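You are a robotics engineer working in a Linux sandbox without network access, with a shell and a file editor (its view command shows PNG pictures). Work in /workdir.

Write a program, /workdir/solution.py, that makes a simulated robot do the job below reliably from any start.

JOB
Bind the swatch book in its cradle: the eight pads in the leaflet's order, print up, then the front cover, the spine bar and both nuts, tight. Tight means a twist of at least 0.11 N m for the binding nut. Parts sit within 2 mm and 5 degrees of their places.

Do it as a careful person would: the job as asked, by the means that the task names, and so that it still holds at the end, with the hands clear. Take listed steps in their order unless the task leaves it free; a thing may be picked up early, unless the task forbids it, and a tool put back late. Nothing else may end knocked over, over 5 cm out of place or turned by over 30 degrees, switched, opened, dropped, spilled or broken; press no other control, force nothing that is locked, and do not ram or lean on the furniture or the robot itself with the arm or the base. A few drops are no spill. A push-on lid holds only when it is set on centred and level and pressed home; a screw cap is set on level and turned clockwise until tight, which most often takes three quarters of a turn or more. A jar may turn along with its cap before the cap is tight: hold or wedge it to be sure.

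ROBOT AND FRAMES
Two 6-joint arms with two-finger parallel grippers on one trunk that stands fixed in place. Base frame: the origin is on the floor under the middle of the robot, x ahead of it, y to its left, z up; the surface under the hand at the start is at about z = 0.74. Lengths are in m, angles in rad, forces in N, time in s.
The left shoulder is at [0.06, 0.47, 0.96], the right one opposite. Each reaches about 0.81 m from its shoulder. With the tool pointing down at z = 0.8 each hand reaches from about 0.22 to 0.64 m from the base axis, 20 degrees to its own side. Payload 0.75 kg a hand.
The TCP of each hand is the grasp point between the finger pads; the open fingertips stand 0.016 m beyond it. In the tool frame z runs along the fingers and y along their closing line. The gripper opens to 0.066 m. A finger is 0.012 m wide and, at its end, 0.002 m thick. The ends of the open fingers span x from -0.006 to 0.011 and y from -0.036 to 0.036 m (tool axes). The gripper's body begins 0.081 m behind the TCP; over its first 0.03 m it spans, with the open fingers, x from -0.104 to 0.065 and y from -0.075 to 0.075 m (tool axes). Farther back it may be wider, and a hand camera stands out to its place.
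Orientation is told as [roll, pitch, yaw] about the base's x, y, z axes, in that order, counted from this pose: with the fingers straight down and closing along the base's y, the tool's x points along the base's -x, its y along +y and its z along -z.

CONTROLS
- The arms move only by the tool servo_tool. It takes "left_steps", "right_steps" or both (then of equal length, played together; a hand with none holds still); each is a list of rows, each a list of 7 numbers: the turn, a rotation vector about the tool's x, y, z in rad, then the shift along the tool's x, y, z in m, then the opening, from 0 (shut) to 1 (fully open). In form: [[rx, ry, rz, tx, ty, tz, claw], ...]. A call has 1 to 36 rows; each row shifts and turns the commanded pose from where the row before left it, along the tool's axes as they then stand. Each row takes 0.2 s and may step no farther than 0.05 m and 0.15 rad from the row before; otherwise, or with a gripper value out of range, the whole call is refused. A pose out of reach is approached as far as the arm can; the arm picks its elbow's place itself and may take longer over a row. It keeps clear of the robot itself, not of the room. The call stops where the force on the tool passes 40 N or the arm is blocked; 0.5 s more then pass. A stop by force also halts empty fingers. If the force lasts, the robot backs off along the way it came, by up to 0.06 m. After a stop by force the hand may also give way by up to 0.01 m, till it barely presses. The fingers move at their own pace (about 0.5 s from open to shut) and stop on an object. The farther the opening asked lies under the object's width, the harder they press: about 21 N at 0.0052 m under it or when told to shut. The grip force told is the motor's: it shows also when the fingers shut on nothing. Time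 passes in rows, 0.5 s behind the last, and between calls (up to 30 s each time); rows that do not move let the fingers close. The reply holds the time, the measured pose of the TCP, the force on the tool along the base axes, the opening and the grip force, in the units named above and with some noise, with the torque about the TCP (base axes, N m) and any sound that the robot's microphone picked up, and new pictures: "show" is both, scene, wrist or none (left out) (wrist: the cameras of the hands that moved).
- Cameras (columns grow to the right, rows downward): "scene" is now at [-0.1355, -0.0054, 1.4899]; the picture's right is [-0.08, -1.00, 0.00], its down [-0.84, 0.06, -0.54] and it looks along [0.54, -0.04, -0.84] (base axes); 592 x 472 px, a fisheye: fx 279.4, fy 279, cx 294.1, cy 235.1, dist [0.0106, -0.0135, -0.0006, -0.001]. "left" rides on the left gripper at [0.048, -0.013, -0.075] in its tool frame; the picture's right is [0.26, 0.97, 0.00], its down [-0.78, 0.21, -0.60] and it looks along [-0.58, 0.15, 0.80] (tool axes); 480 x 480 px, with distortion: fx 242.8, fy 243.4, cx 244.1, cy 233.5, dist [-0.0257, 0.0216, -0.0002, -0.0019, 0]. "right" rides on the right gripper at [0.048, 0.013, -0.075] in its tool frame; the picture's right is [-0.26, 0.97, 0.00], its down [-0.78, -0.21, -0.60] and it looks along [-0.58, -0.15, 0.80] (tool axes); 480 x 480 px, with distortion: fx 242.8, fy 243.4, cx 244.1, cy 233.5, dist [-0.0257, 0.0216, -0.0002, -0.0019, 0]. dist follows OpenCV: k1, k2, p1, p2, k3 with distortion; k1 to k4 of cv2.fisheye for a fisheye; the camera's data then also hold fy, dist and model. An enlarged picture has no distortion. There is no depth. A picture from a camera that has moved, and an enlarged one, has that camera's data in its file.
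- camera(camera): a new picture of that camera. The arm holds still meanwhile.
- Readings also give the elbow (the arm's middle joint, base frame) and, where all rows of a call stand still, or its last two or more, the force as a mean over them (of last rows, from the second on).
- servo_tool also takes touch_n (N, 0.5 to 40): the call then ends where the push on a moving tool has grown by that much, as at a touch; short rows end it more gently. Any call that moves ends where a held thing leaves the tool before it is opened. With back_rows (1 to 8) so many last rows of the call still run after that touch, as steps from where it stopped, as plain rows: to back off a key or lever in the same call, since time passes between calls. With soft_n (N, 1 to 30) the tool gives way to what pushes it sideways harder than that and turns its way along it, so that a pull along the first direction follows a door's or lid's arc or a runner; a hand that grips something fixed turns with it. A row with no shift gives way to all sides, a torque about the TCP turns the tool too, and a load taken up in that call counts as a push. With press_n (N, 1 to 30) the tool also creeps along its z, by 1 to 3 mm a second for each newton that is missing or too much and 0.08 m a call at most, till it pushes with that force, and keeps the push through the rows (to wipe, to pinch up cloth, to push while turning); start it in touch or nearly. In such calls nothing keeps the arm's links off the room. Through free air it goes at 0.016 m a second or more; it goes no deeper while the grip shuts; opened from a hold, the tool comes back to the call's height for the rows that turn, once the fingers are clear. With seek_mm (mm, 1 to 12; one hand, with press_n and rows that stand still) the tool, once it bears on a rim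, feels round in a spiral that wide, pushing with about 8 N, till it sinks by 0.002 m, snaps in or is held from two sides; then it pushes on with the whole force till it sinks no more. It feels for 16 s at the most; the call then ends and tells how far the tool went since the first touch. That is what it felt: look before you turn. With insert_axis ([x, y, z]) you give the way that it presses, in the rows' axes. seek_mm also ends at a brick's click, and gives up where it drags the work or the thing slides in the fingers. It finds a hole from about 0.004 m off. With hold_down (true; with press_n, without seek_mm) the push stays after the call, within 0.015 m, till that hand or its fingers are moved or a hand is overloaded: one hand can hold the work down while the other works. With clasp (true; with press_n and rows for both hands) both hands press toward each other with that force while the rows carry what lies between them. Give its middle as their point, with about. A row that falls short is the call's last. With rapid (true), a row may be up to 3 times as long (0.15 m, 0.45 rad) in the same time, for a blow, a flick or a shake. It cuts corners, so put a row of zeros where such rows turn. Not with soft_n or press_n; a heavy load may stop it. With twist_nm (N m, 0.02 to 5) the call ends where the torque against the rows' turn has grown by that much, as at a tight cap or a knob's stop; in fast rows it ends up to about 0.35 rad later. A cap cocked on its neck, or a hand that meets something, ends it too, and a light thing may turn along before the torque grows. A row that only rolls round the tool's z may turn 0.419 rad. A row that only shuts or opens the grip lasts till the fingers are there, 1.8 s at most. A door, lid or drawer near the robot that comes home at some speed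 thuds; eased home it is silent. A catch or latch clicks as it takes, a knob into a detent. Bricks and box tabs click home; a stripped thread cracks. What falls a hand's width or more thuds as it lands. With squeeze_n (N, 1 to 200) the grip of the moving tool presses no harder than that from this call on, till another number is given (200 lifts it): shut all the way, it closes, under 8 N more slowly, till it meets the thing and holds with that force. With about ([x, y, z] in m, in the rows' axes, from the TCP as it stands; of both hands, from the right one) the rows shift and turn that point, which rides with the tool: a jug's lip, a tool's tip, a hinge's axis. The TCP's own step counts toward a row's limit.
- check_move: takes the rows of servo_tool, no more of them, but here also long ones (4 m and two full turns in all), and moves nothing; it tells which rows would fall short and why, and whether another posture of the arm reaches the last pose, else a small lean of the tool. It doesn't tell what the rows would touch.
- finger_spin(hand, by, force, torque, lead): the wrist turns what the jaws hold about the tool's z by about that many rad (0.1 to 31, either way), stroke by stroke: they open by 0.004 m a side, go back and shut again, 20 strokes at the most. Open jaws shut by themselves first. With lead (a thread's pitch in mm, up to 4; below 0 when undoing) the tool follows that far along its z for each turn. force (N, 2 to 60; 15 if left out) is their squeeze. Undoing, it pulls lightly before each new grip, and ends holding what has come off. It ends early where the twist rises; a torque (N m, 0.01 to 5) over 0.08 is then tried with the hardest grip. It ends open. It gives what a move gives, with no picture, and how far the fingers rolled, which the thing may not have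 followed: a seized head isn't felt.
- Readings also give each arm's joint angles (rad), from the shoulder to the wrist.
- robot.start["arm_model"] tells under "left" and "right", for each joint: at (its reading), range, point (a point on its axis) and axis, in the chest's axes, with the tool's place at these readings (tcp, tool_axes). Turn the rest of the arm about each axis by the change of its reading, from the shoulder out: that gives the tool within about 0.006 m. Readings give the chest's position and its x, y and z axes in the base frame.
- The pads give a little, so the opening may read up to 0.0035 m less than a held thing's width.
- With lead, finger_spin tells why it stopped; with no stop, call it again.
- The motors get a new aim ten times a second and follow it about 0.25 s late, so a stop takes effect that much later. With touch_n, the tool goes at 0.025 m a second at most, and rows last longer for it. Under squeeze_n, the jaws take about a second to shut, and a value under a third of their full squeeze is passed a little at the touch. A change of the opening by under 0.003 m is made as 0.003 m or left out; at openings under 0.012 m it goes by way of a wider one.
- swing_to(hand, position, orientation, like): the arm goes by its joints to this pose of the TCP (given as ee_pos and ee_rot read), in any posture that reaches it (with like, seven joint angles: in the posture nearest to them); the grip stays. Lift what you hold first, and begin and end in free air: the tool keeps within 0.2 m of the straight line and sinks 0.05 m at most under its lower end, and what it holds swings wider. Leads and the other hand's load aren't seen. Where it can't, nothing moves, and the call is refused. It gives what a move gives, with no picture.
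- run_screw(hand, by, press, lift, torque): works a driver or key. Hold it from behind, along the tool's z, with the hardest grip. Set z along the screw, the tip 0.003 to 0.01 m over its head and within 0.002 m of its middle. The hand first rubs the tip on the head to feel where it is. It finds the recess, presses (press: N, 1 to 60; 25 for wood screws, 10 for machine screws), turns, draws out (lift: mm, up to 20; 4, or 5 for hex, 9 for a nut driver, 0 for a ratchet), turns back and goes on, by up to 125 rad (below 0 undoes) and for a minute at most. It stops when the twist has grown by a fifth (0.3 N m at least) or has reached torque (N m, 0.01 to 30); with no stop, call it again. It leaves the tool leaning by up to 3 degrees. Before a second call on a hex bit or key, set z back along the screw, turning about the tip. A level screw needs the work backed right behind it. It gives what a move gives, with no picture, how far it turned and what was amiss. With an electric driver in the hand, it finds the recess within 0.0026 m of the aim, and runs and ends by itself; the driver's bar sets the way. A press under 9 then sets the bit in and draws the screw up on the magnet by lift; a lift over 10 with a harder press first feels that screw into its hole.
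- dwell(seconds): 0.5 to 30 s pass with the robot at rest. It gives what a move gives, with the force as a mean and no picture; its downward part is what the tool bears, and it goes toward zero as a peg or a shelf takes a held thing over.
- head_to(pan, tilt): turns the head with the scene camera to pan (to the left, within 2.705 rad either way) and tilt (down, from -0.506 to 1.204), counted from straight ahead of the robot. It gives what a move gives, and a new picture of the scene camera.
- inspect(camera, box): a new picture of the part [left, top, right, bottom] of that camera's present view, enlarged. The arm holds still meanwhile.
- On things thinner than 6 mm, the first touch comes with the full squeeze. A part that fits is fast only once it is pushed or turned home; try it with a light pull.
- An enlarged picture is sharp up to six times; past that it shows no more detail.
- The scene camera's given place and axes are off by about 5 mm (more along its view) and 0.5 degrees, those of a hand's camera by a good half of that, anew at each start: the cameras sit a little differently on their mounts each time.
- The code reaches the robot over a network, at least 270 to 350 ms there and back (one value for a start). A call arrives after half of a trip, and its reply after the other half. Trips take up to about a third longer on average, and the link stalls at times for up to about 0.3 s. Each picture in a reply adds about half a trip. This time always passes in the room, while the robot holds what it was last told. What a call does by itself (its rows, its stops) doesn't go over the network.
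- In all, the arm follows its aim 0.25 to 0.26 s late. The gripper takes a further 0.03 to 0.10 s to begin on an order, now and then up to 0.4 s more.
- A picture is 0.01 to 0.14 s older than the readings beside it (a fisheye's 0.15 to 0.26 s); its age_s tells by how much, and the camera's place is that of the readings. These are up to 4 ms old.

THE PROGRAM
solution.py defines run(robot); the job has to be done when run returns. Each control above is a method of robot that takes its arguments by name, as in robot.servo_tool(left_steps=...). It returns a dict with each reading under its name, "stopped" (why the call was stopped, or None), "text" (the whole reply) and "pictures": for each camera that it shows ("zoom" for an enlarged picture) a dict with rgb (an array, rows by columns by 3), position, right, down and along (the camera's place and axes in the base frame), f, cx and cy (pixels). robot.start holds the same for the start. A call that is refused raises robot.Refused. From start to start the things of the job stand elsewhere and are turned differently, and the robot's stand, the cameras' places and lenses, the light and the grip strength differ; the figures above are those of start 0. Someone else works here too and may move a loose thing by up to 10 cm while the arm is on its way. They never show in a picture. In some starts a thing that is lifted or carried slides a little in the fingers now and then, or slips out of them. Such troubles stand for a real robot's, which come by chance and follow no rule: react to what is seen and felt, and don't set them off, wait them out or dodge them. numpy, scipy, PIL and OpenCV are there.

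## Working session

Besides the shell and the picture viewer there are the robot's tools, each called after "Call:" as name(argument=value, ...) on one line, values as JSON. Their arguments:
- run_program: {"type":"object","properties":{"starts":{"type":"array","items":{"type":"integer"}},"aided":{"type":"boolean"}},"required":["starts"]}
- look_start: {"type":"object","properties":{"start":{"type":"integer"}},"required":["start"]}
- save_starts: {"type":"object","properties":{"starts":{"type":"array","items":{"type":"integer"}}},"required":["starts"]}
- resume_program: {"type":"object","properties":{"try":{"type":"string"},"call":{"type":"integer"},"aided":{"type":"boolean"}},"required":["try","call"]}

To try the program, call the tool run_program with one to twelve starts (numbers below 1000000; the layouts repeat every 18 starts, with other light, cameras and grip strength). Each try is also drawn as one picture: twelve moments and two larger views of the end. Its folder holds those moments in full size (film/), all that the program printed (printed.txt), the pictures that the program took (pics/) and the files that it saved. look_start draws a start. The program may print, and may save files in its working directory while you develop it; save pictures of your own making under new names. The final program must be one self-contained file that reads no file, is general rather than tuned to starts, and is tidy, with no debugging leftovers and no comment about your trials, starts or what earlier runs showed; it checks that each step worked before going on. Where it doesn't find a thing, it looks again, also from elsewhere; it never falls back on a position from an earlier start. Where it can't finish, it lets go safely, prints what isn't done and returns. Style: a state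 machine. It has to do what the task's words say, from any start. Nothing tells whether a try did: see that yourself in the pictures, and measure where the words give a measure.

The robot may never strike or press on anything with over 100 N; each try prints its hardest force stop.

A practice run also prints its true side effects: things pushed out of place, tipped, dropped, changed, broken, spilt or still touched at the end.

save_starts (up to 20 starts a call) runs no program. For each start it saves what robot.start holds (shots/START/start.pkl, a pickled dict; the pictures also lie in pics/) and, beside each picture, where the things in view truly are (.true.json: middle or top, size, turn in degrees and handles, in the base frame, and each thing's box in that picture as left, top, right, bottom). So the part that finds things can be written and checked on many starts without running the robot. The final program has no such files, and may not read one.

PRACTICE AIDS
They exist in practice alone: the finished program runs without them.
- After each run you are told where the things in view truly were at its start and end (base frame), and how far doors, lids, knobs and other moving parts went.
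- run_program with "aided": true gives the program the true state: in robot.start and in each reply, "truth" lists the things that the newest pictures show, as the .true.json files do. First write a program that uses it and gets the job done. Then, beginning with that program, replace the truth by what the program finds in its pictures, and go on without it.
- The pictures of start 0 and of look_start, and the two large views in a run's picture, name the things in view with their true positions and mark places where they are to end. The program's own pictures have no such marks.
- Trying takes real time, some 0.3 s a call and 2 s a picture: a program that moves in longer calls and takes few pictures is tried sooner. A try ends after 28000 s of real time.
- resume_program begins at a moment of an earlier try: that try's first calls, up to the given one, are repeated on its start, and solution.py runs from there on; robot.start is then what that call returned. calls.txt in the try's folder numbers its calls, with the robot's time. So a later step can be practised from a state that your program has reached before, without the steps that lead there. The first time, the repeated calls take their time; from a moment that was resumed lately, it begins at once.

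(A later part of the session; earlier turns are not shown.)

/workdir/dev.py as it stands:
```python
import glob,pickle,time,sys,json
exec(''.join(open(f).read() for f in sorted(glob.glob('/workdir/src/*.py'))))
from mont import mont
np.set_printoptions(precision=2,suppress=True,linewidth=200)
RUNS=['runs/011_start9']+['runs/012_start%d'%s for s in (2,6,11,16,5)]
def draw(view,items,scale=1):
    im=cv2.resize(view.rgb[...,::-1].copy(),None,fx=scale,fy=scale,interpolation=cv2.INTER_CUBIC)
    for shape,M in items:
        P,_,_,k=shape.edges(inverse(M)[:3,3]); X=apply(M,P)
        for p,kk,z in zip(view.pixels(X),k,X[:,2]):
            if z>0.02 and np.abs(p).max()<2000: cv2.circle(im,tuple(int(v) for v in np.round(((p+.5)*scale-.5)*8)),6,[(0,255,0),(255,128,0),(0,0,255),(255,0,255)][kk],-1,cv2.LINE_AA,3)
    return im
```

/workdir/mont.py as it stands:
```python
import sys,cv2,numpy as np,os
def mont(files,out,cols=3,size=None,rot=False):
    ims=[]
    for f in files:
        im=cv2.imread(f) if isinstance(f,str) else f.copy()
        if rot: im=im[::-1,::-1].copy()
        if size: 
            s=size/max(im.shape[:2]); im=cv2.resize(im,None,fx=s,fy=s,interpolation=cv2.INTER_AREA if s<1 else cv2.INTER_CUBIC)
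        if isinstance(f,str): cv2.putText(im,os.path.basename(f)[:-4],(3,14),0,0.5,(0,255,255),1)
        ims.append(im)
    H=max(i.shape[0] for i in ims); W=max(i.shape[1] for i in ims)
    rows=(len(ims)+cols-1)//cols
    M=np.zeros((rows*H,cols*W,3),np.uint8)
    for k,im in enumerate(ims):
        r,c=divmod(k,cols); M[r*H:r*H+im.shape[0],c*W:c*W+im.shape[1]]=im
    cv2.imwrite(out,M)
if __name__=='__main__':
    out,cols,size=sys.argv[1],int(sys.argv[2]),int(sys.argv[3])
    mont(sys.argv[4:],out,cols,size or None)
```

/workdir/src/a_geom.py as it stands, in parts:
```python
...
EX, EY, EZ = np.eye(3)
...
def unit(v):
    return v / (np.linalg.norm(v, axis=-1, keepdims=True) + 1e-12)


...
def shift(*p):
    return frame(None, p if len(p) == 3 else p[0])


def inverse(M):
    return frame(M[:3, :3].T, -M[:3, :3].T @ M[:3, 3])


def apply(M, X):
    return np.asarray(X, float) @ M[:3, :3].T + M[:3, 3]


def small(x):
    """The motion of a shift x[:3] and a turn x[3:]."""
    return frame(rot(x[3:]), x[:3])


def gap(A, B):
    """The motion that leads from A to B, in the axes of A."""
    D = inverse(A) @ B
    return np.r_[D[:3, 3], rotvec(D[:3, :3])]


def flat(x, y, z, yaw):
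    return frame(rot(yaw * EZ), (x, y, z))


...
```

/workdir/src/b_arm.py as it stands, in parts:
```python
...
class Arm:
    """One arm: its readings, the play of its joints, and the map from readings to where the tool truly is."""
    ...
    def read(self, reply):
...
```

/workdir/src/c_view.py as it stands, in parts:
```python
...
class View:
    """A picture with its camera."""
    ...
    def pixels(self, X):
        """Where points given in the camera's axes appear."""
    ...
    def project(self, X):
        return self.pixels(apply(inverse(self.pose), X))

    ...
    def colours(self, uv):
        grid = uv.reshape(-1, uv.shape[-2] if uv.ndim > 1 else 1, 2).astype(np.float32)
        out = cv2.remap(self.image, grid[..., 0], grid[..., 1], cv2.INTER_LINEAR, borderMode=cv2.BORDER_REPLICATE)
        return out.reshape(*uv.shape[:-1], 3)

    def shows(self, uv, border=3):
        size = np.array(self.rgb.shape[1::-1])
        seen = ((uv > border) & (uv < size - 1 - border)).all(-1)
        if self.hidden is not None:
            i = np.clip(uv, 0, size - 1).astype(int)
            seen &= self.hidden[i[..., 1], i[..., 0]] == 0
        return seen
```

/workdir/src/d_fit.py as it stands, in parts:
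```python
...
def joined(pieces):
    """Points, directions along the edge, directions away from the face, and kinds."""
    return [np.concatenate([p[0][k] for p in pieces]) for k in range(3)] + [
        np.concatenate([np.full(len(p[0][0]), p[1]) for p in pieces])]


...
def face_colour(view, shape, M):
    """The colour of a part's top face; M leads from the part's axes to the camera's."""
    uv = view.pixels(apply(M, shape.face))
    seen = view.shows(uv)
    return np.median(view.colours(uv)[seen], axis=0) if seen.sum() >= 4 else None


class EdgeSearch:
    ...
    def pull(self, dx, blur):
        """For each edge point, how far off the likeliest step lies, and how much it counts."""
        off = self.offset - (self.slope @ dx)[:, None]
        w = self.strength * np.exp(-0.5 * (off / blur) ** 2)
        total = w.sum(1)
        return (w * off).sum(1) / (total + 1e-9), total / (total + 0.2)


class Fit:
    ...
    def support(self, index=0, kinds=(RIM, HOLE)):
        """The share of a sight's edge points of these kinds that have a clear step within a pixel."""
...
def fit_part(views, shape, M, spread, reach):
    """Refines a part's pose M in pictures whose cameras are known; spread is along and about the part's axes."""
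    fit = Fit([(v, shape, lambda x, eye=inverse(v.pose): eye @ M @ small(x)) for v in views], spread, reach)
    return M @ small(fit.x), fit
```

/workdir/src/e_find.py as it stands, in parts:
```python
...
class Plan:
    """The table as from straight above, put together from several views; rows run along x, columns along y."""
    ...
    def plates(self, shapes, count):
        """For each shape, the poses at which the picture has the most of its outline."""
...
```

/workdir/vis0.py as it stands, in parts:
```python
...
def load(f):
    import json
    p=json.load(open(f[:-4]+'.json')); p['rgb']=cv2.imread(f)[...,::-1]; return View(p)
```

View /workdir/tmp/a.png

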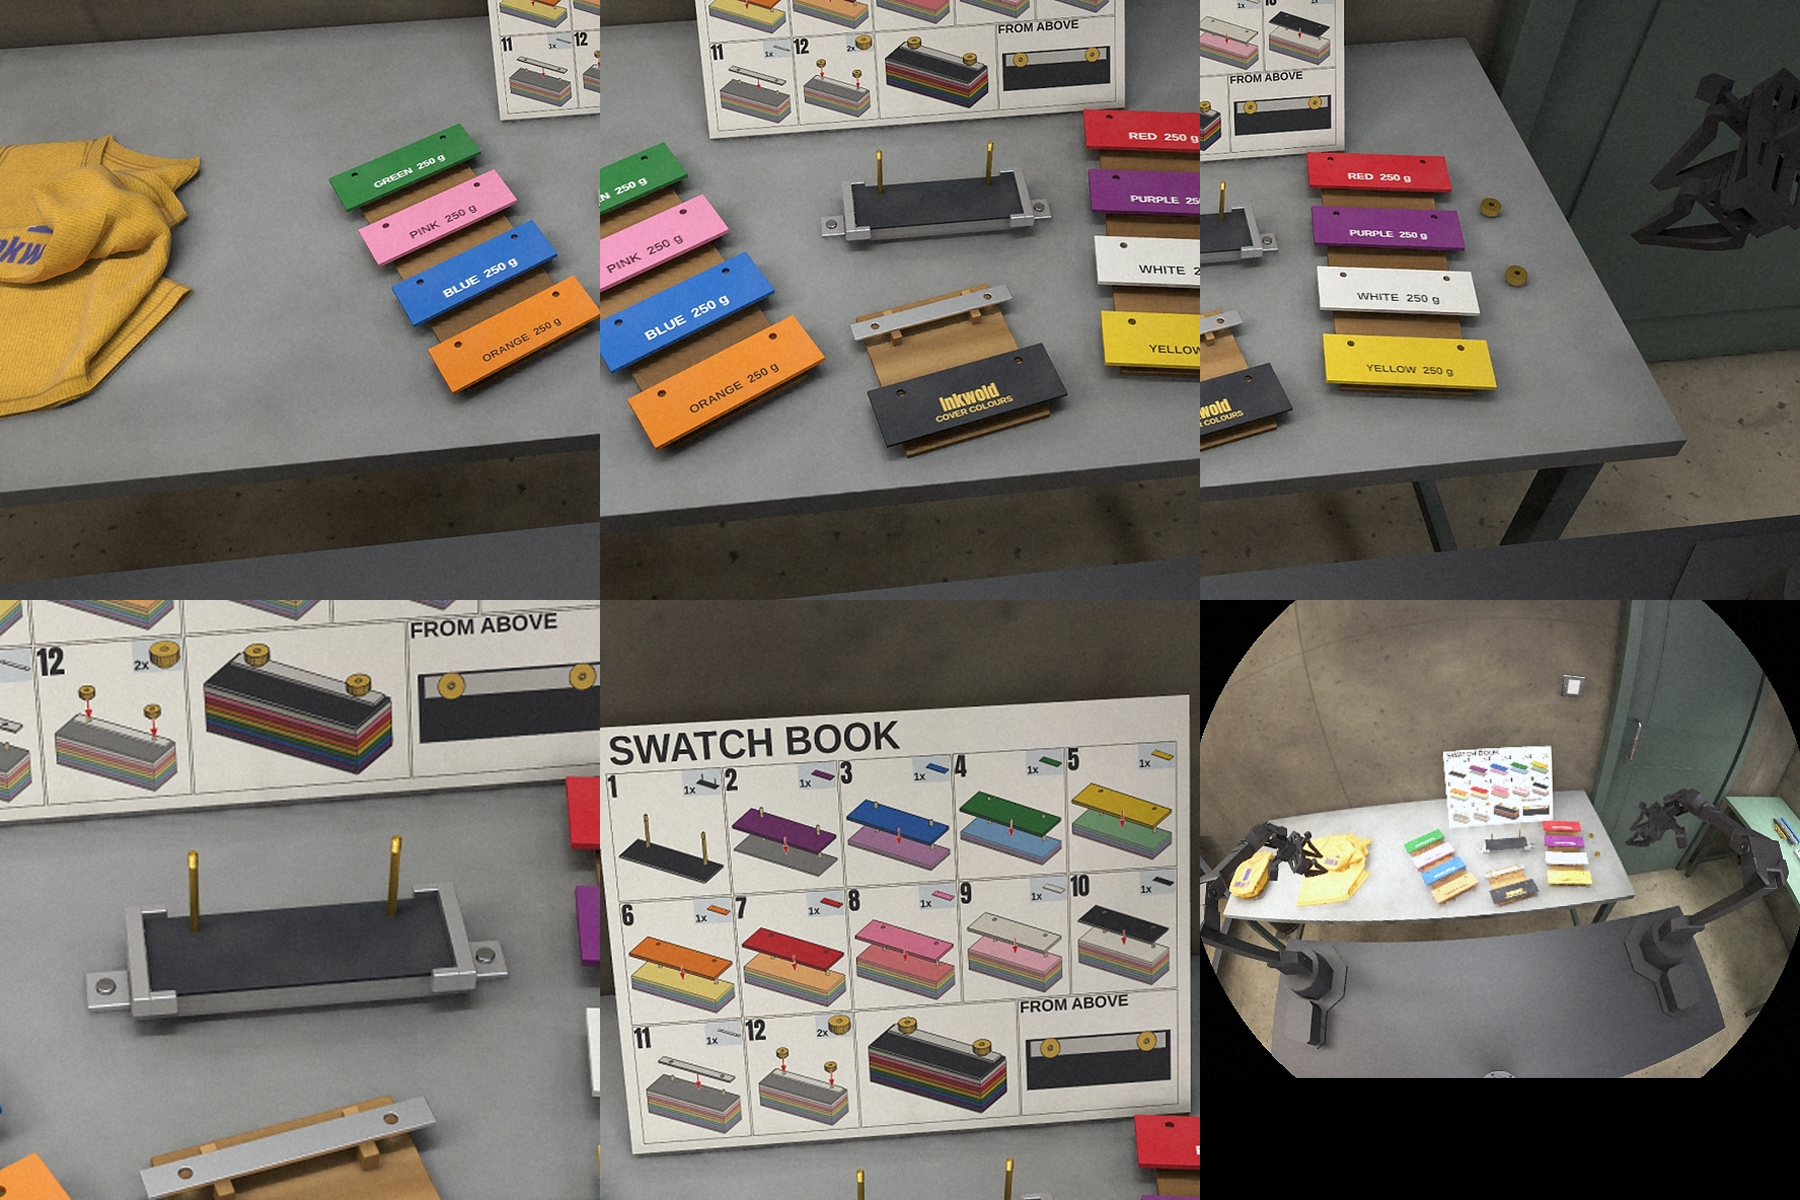

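View /workdir/tmp/b.png

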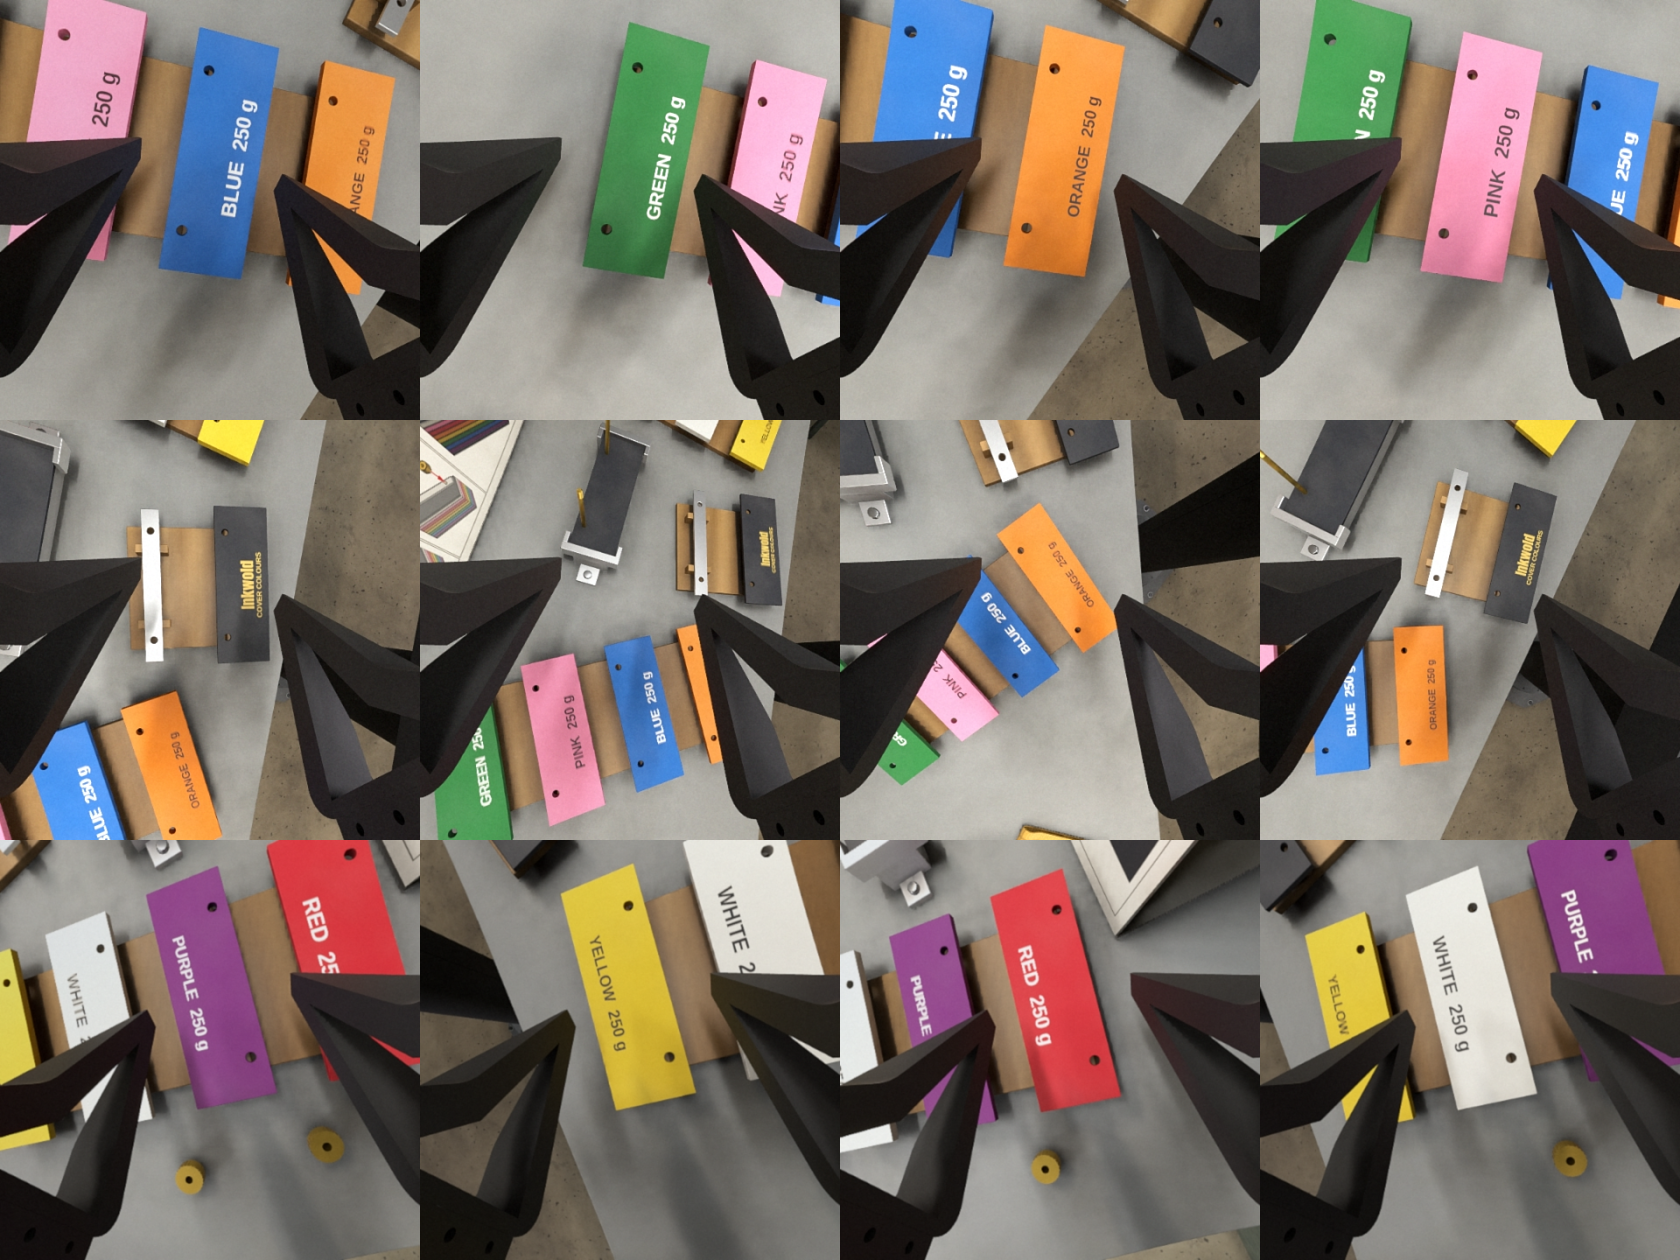

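```bash
cd /workdir; cat > t2.py <<'E'
exec(open('dev.py').read())
d=pickle.load(open(RUNS[3]+'/data.pkl','rb'))
print([(h,w) for h,w,p in d['fing']])
g=lambda im:(255*(im/255.)**0.5).astype(np.uint8)
F=d['fing']
mont([g(F[i][2]['rgb'][...,::-1]) for i in (0,3)],'tmp/a.png',2,960)
E
python t2.py
```

```text
[('left', 0.0659), ('left', 0.0459), ('left', 0.0259), ('left', 0.01), ('left', 0.0659), ('right', 0.0659), ('right', 0.0459), ('right', 0.0259), ('right', 0.01), ('right', 0.0659)]
```

View /workdir/tmp/a.png

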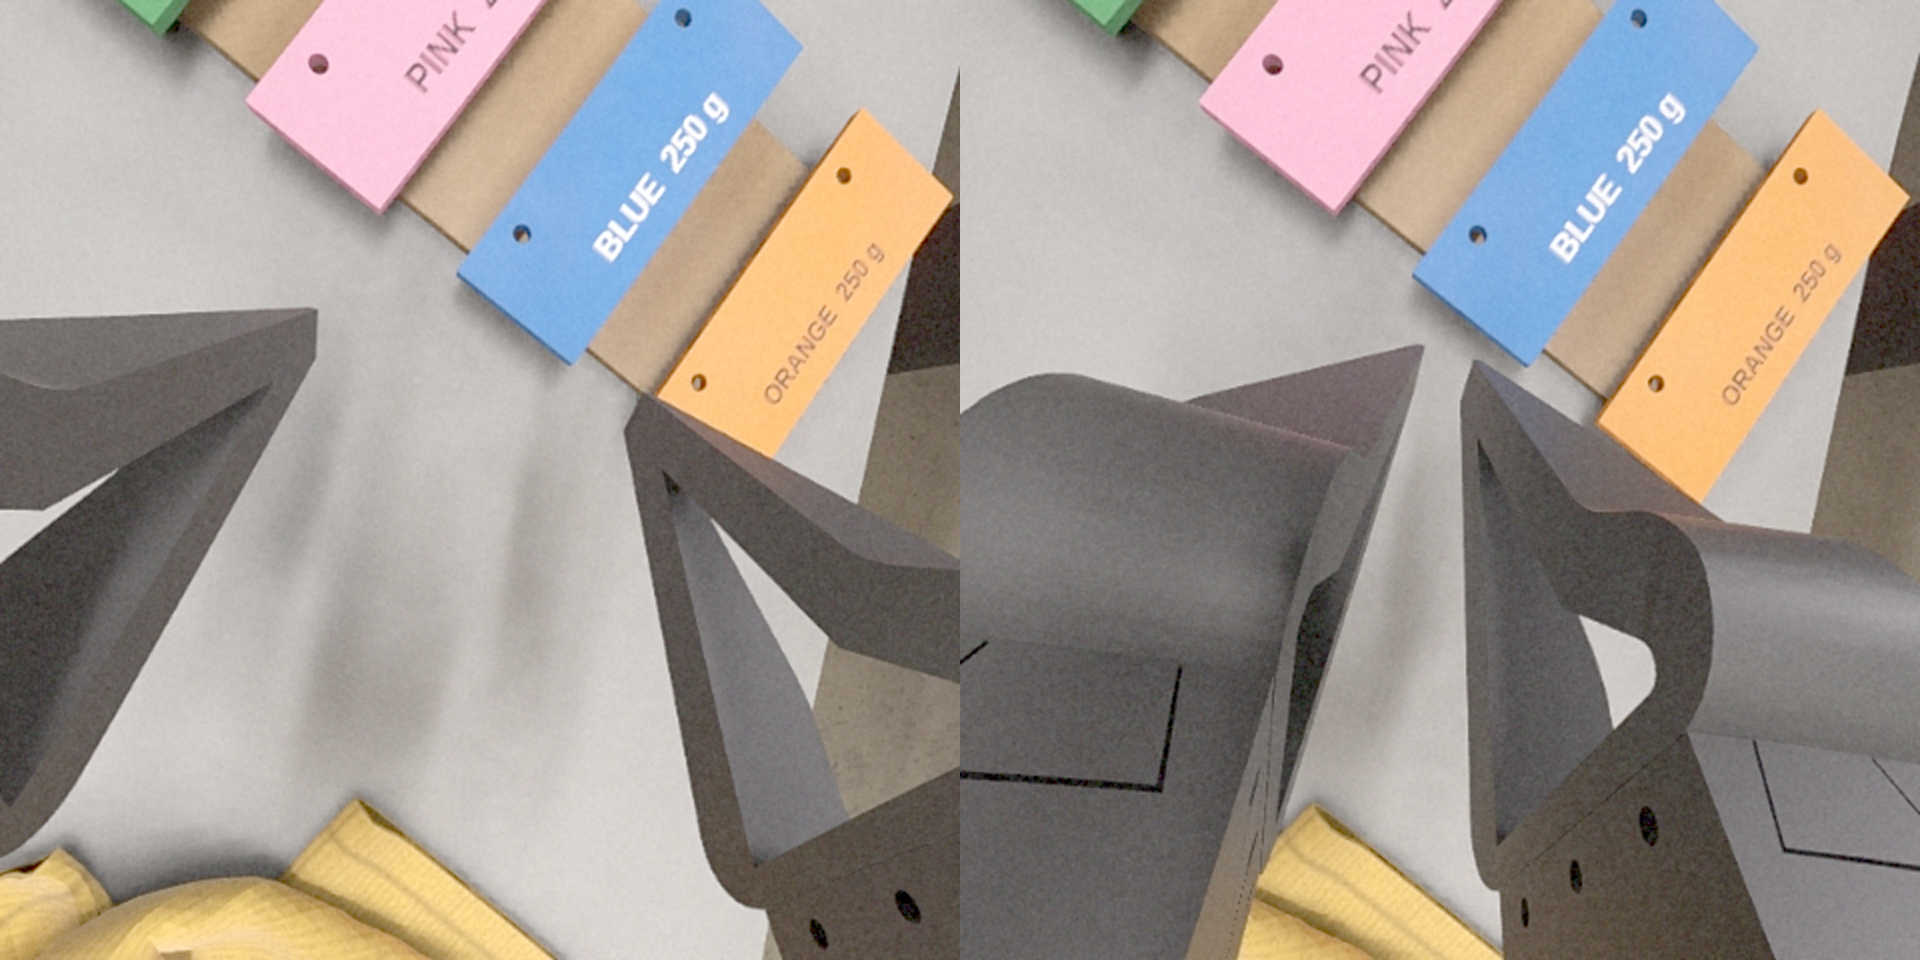

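```bash
cd /workdir; cat > t2.py <<'E'
exec(open('dev.py').read())
from scipy.optimize import least_squares
d=pickle.load(open(RUNS[3]+'/data.pkl','rb'))
class R: start=d['start']
arm=Arm(R,'left'); print(arm.mount*1e3)
F=d['fing']; v=View(F[0][2])
obs=[(.0659,-1,(316,309),(316,357),(0,322),(30,835)),(.0659,1,(645,393),(626,430),(960,557),(705,860)),(.01,-1,(463,346),(453,385),(230,400),(323,810)),(.01,1,(517,361),(501,400),(765,522),(513,860))]
def pr(X,w,s): return v.pixels(apply(inverse(arm.mount),X*[1,s,1]+[0,s*w/2,0]))
def res(x):
    A,B=x[:3],x[3:6]; D=np.r_[x[6:8],-0.02]; C=np.r_[x[8:10],-0.04]; r=[]
    for w,s,*p in obs:
        a,b,dd,c=(np.array(p)+.5)/2-.5
        r+=list(pr(A,w,s)-a)+list(pr(B,w,s)-b)
        for P,Q,u in((A,D,dd),(B,C,c)):
            t=unit(pr(Q,w,s)-pr(P,w,s)); e=u-pr(P,w,s); r.append(t[0]*e[1]-t[1]*e[0])
    return np.array(r)
s=least_squares(res,[.005,0,.016,-.005,0,.016,.02,.01,-.01,0]); print(s.x*1e3,s.fun)
E
python t2.py
```

```text
[[ 255.72 -775.38 -577.4    49.16]
 [ 966.75  205.97  151.56  -12.52]
 [   1.4  -596.96  802.27  -75.02]
 [   0.      0.      0.   1000.  ]]
[  8.12   2.57  23.3   -2.46   2.17  23.92  16.98  21.64 -25.11   9.09] [ 6.65  1.83  6.3   0.84  2.97 14.    1.23 -0.22 -0.07 -0.48 -0.73  4.44 -0.25 -0.08  0.43  1.58  0.36 -2.05  6.65  0.93  6.78  1.27  4.47 12.64]
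```

```bash
cd /workdir; cat >> t2.py <<'E'
def res2(x):
    global arm
    m=arm.mount.copy(); arm.mount=small(np.r_[0,x[10],0,x[11:14]])@m
    r=res(x); arm.mount=m
    return np.r_[r,x[10]/.003*.3,x[11:14]/.006*.3]
s=least_squares(res2,np.r_[s.x,0,0,0,0]); print(s.x*1e3,s.fun)
E
python t2.py
```

```text
[[ 255.72 -775.38 -577.4    49.16]
 [ 966.75  205.97  151.56  -12.52]
 [   1.4  -596.96  802.27  -75.02]
 [   0.      0.      0.   1000.  ]]
[  8.12   2.57  23.3   -2.46   2.17  23.92  16.98  21.64 -25.11   9.09] [ 6.65  1.83  6.3   0.84  2.97 14.    1.23 -0.22 -0.07 -0.48 -0.73  4.44 -0.25 -0.08  0.43  1.58  0.36 -2.05  6.65  0.93  6.78  1.27  4.47 12.64]
[ 11.62   0.45  14.57   2.16   0.2   15.07  19.04  14.91 -16.68   5.58   2.66   7.01   0.78   2.64] [-0.05  0.53 -0.21 -0.76 -1.28  1.69  0.29 -0.08 -0.47 -0.49 -0.92  2.15 -0.42  0.24  0.16  1.52  0.22 -1.5  -0.52 -0.5   0.43 -0.21 -0.13 -1.16  0.27  0.35  0.04  0.13]
```

```bash
cd /workdir; cat > t3.py <<'E'
exec(open('dev.py').read())
from scipy.optimize import least_squares
G0=np.array([11.6,.45,14.6,2.2,.2,15,19,14.9,-16.7,5.6])*1e-3
def pts(g): return g[:3],g[3:6],np.r_[g[6:8],-0.02],np.r_[g[8:10],-0.04]
class Fing:
    dull=False
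    def __init__(s,g,w): s.g,s.w=g,w; s.face=np.zeros((4,3))
    def segs(s):
        A,B,D,C=pts(s.g); out=[]
        for sg in (1,-1):
            f=lambda X:X*[1,sg,1]+[0,sg*s.w/2,0]
            out+=[(f(A+.06*(D-A)),f(A+.6*(D-A)),EX),(f(A+.15*(B-A)),f(A+.85*(B-A)),-sg*EY+EZ*.3),(f(B+.04*(C-B)),f(B+.9*(C-B)),-sg*EY)]
        return out
    def edges(s,eye):
        P=[]
        for (a,b,o),n in zip(s.segs(),[14,6,20]*2):
            P.append(((np.linspace(a,b,n),np.tile(unit(b-a),(n,1)),np.tile(o,(n,1))),RIM))
        return joined(P)
data=[];ims=[]
for r in RUNS[1:]:
    d=pickle.load(open(r+'/data.pkl','rb'))
    class R: start=d['start']
    for h in ('left','right'):
        arm=Arm(R,h); F=[(w,View(p)) for hh,w,p in d['fing'] if hh==h]
        best=None
        for dy in(-.004,0,.004):
          for dx in (-.004,0,.004):
            sights=[(v,Fing(G0,w),lambda x,m=shift(dx,dy,0):inverse(arm.mount)@m@small(x)) for w,v in F]
            fit=Fit(sights,[.004]*3+[.006]*3,12); sc=sum(fit.support(i) for i in range(5))
            if best is None or sc>best[0]: best=sc,fit,shift(dx,dy,0)@small(fit.x)
        sc,fit,m=best; print(r,h,round(sc/5,2),gap(np.eye(4),m)*1e3)
        obs=[]
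        for (w,v),s in zip(F,fit.searches):
            off,wt=s.pull(fit.rest,1.5); obs.append((w,v,s.uv+(off+s.slope@fit.rest)[:,None]*s.normal,s.normal,wt))
        data.append((arm.mount,gap(np.eye(4),m),obs))
def res(x,split=False):
    g=x[:10]; R=[]
    for k,(mount,_,obs) in enumerate(data):
        m=x[11+6*k:17+6*k]; r=[]
        for w,v,uv,n,wt in obs:
            P,T=Fing(g,w*(1+x[10])).edges(0)[:2]
            if len(P)!=len(uv): continue
            M=inverse(mount)@small(m); a=v.pixels(apply(M,P)); t=unit(v.pixels(apply(M,P+1e-4*T))-a); e=uv-a
            r.append((t[:,0]*e[:,1]-t[:,1]*e[:,0])*(wt>.6))
        R.append(np.r_[np.concatenate(r),m[:3]/.003*.3,m[3:]/.005*.3])
    return R if split else np.concatenate(R+[[x[10]/.01]])
s=least_squares(res,np.r_[G0,0,np.concatenate([m for _,m,_ in data])],loss='soft_l1',f_scale=.4,x_scale=1e-3)
print(s.x[:11]*1e3); print(s.x[11:].reshape(-1,6)*1e3); print([round(1.48*np.median(np.abs(r[r!=0])),2) for r in res(s.x,True)])
for k in (0,3,5,6):
    mount,_,obs=data[k]
    for w,v,*_ in (obs[0],obs[3]): ims.append(draw(v,[(Fing(s.x[:10],w),inverse(mount)@small(s.x[11+6*k:17+6*k]))]))
mont(ims,'tmp/a.png',4)
E
python t3.py
```

```text
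runs/012_start2 left 0.88 [-6.5   2.7   5.33  0.84  3.15  4.63]
runs/012_start2 right 0.89 [-6.85  0.55  6.08 -3.11  6.37  0.43]
runs/012_start6 left 0.87 [-1.79 -1.06  3.67  1.21  3.05  7.26]
runs/012_start6 right 0.91 [-1.42  5.08  2.9  -2.83  8.07 -5.2 ]
runs/012_start11 left 0.88 [-0.61 -2.41  3.25  4.76  7.96  5.4 ]
runs/012_start11 right 0.88 [-6.73  3.25  1.19  3.28  0.98 -0.4 ]
runs/012_start16 left 0.89 [-0.96 -1.39  2.33  4.38  7.67  4.97]
runs/012_start16 right 0.91 [-4.23  1.51  2.82 -2.68  8.71 -4.89]
runs/012_start5 left 0.91 [-2.37 -0.65  2.31  3.16  6.8   4.85]
runs/012_start5 right 0.92 [-0.57 -0.73  6.58 -1.95 11.55 -6.78]
[  9.46   0.17  16.11  -0.53  -0.07  15.28  15.52  20.08 -20.78   5.62   0.07]
[[-3.48  2.44  1.67 -1.06 -3.5   0.31]
 [-3.8   0.75  2.26 -3.64  1.5   2.9 ]
 [ 1.25 -1.24 -0.02  2.38 -5.06  5.61]
 [ 1.6   5.24 -0.79 -3.66  1.18 -3.4 ]
 [ 2.39 -2.58 -0.38  5.95  0.81  3.09]
 [-3.66  3.46 -2.62  3.52 -4.63  2.44]
 [ 2.06 -1.57 -1.36  5.62  0.36  2.86]
 [-1.18  1.72 -1.06 -4.58  4.72 -2.91]
 [ 0.62 -0.86 -1.28  3.69 -0.92  2.2 ]
 [ 2.42 -0.56  2.84 -4.72  5.03 -6.02]]
[np.float64(0.21), np.float64(0.19), np.float64(0.22), np.float64(0.2), np.float64(0.15), np.float64(0.15), np.float64(0.18), np.float64(0.15), np.float64(0.17), np.float64(0.16)]
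```

View /workdir/tmp/a.png

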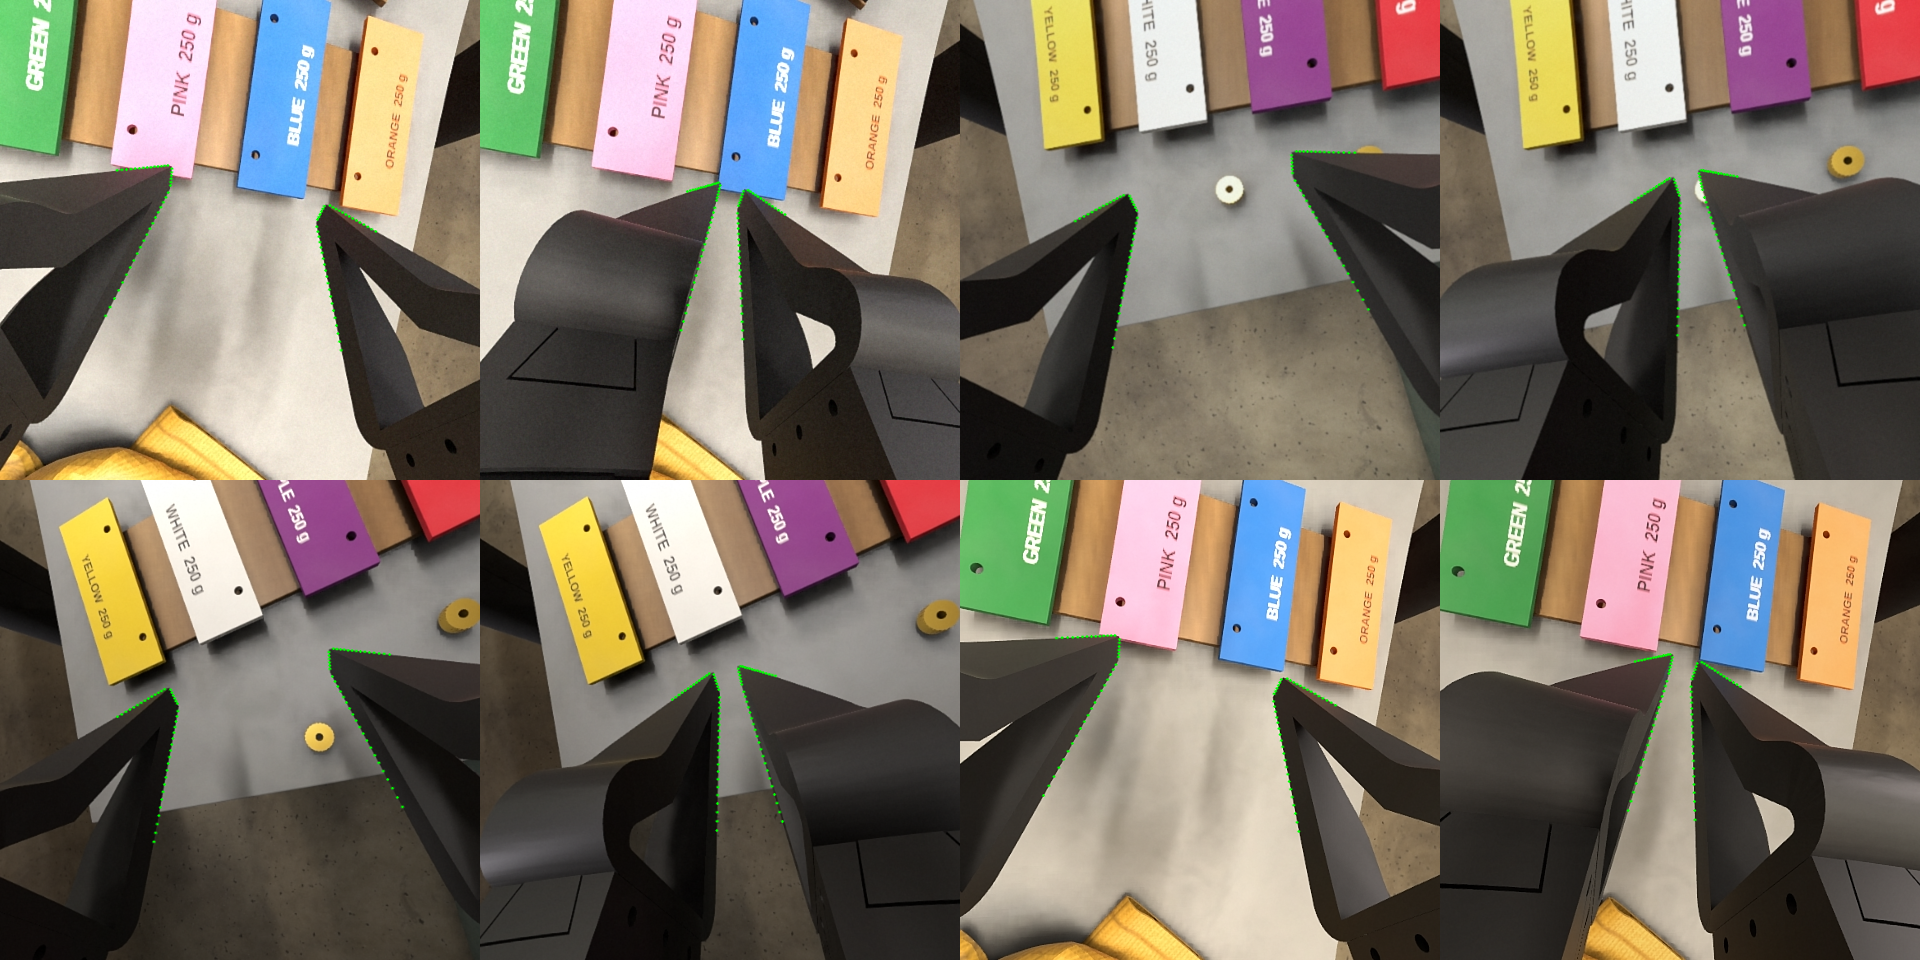

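```bash
cd /workdir; cat > t2.py <<'E'
exec(open('dev.py').read())
from scipy.optimize import least_squares
# calibrate part dimensions + colours from scene tiles, starting from truth
out={}
for r in RUNS:
    d=pickle.load(open(r+'/data.pkl','rb')); views=[View(p) for p in d['tiles']]
    plan=Plan(views,0.762,(0.22,-0.58),(0.78,0.5),0.002)
    c=plan.plates([PAD],16)[0]; tr=d['truth']
    offs=[]
    for n,t in tr.items():
        if 'swatch' in n:
            k=min(c,key=lambda k:np.hypot(k[0]-t[0]['centre'][0],k[1]-t[0]['centre'][1])); offs.append(np.array(k[:2])-t[0]['centre'][:2])
    off=np.median(offs,0); print(r,off*1e3)
    for n,ts in tr.items():
      for t in ts:
        sh=PAD if 'swatch' in n else {'front cover':COVER,'spine bar':BAR,'back cover':BACK,'binding nut':NUT}.get(n)
        if sh is None: continue
        z={PAD:.763,COVER:.761,BAR:.761,BACK:.765,NUT:.752}[sh]
        M,fit=fit_part(views,sh,flat(*(np.array(t['centre'][:2])+off),z,np.radians(t.get('yaw',-90))),ON_TABLE*[.004,.004,1,1,1,.04],9)
        k=int(np.argmax([s.share for s in fit.searches])); v=views[k]
        col=face_colour(v,sh,inverse(v.pose)@M); g=v.colours(v.project(np.array([[x,y,.74] for x in np.arange(.3,.75,.02) for y in np.arange(-.5,.4,.02)]))[v.shows(v.project(np.array([[x,y,.74] for x in np.arange(.3,.75,.02) for y in np.arange(-.5,.4,.02)])))])
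        tb=np.median(g,0)
        out.setdefault(n,[]).append(np.r_[np.log((col+10)/(tb+10)),fit.support(k,(RIM,)),fit.support(k,(HOLE,)),fit.support(k,(POST,)),fit.support(k,(LOWER,))])
for n,v in out.items(): v=np.array(v); print(n.ljust(18),v.mean(0),v.std(0)[:3],v.min(0)[3:])
E
python t2.py
```

```text
runs/011_start9 [7.24 1.19]
runs/012_start2 [-3.1  -4.84]
runs/012_start6 [-0.28  0.78]
runs/012_start11 [-10.  -2.]
runs/012_start16 [3.31 0.95]
runs/012_start5 [8.74 0.38]
purple swatch pad  [-0.01 -0.64  0.05  0.99  0.66  0.    0.89] [0.03 0.04 0.02] [0.99 0.43 0.   0.7 ]
blue swatch pad    [-0.75 -0.14  0.37  0.97  0.69  0.    0.61] [0.04 0.03 0.04] [0.82 0.54 0.   0.18]
green swatch pad   [-0.69 -0.02 -0.52  0.99  0.78  0.    0.91] [0.04 0.03 0.05] [0.98 0.61 0.   0.68]
yellow swatch pad  [ 0.47  0.45 -0.56  0.95  0.68  0.    0.86] [0.14 0.01 0.2 ] [0.89 0.57 0.   0.63]
orange swatch pad  [ 0.4   0.03 -0.68  0.94  0.61  0.    0.72] [0.14 0.03 0.12] [0.82 0.46 0.   0.39]
red swatch pad     [ 0.37 -0.78 -0.62  0.95  0.73  0.    0.95] [0.09 0.03 0.03] [0.84 0.61 0.   0.77]
pink swatch pad    [0.41 0.12 0.33 0.96 0.72 0.   0.82] [0.14 0.04 0.05] [0.85 0.57 0.   0.63]
white swatch pad   [0.48 0.56 0.59 0.97 0.65 0.   0.93] [0.14 0.06 0.04] [0.87 0.57 0.   0.63]
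front cover        [-0.6  -0.56 -0.47  0.97  0.74  0.    0.51] [0.06 0.07 0.07] [0.91 0.5  0.   0.14]
spine bar          [0.23 0.26 0.31 0.87 0.95 0.   0.3 ] [0.08 0.08 0.09] [0.76 0.89 0.   0.06]
binding nut        [-0.15 -0.3  -1.05  0.88  1.    0.    0.8 ] [0.1  0.11 0.12] [0.72 1.   0.   0.6 ]
back cover         [-0.71 -0.66 -0.56  0.8   0.    0.89  0.  ] [0.05 0.06 0.07] [0.67 0.   0.58 0.  ]
```

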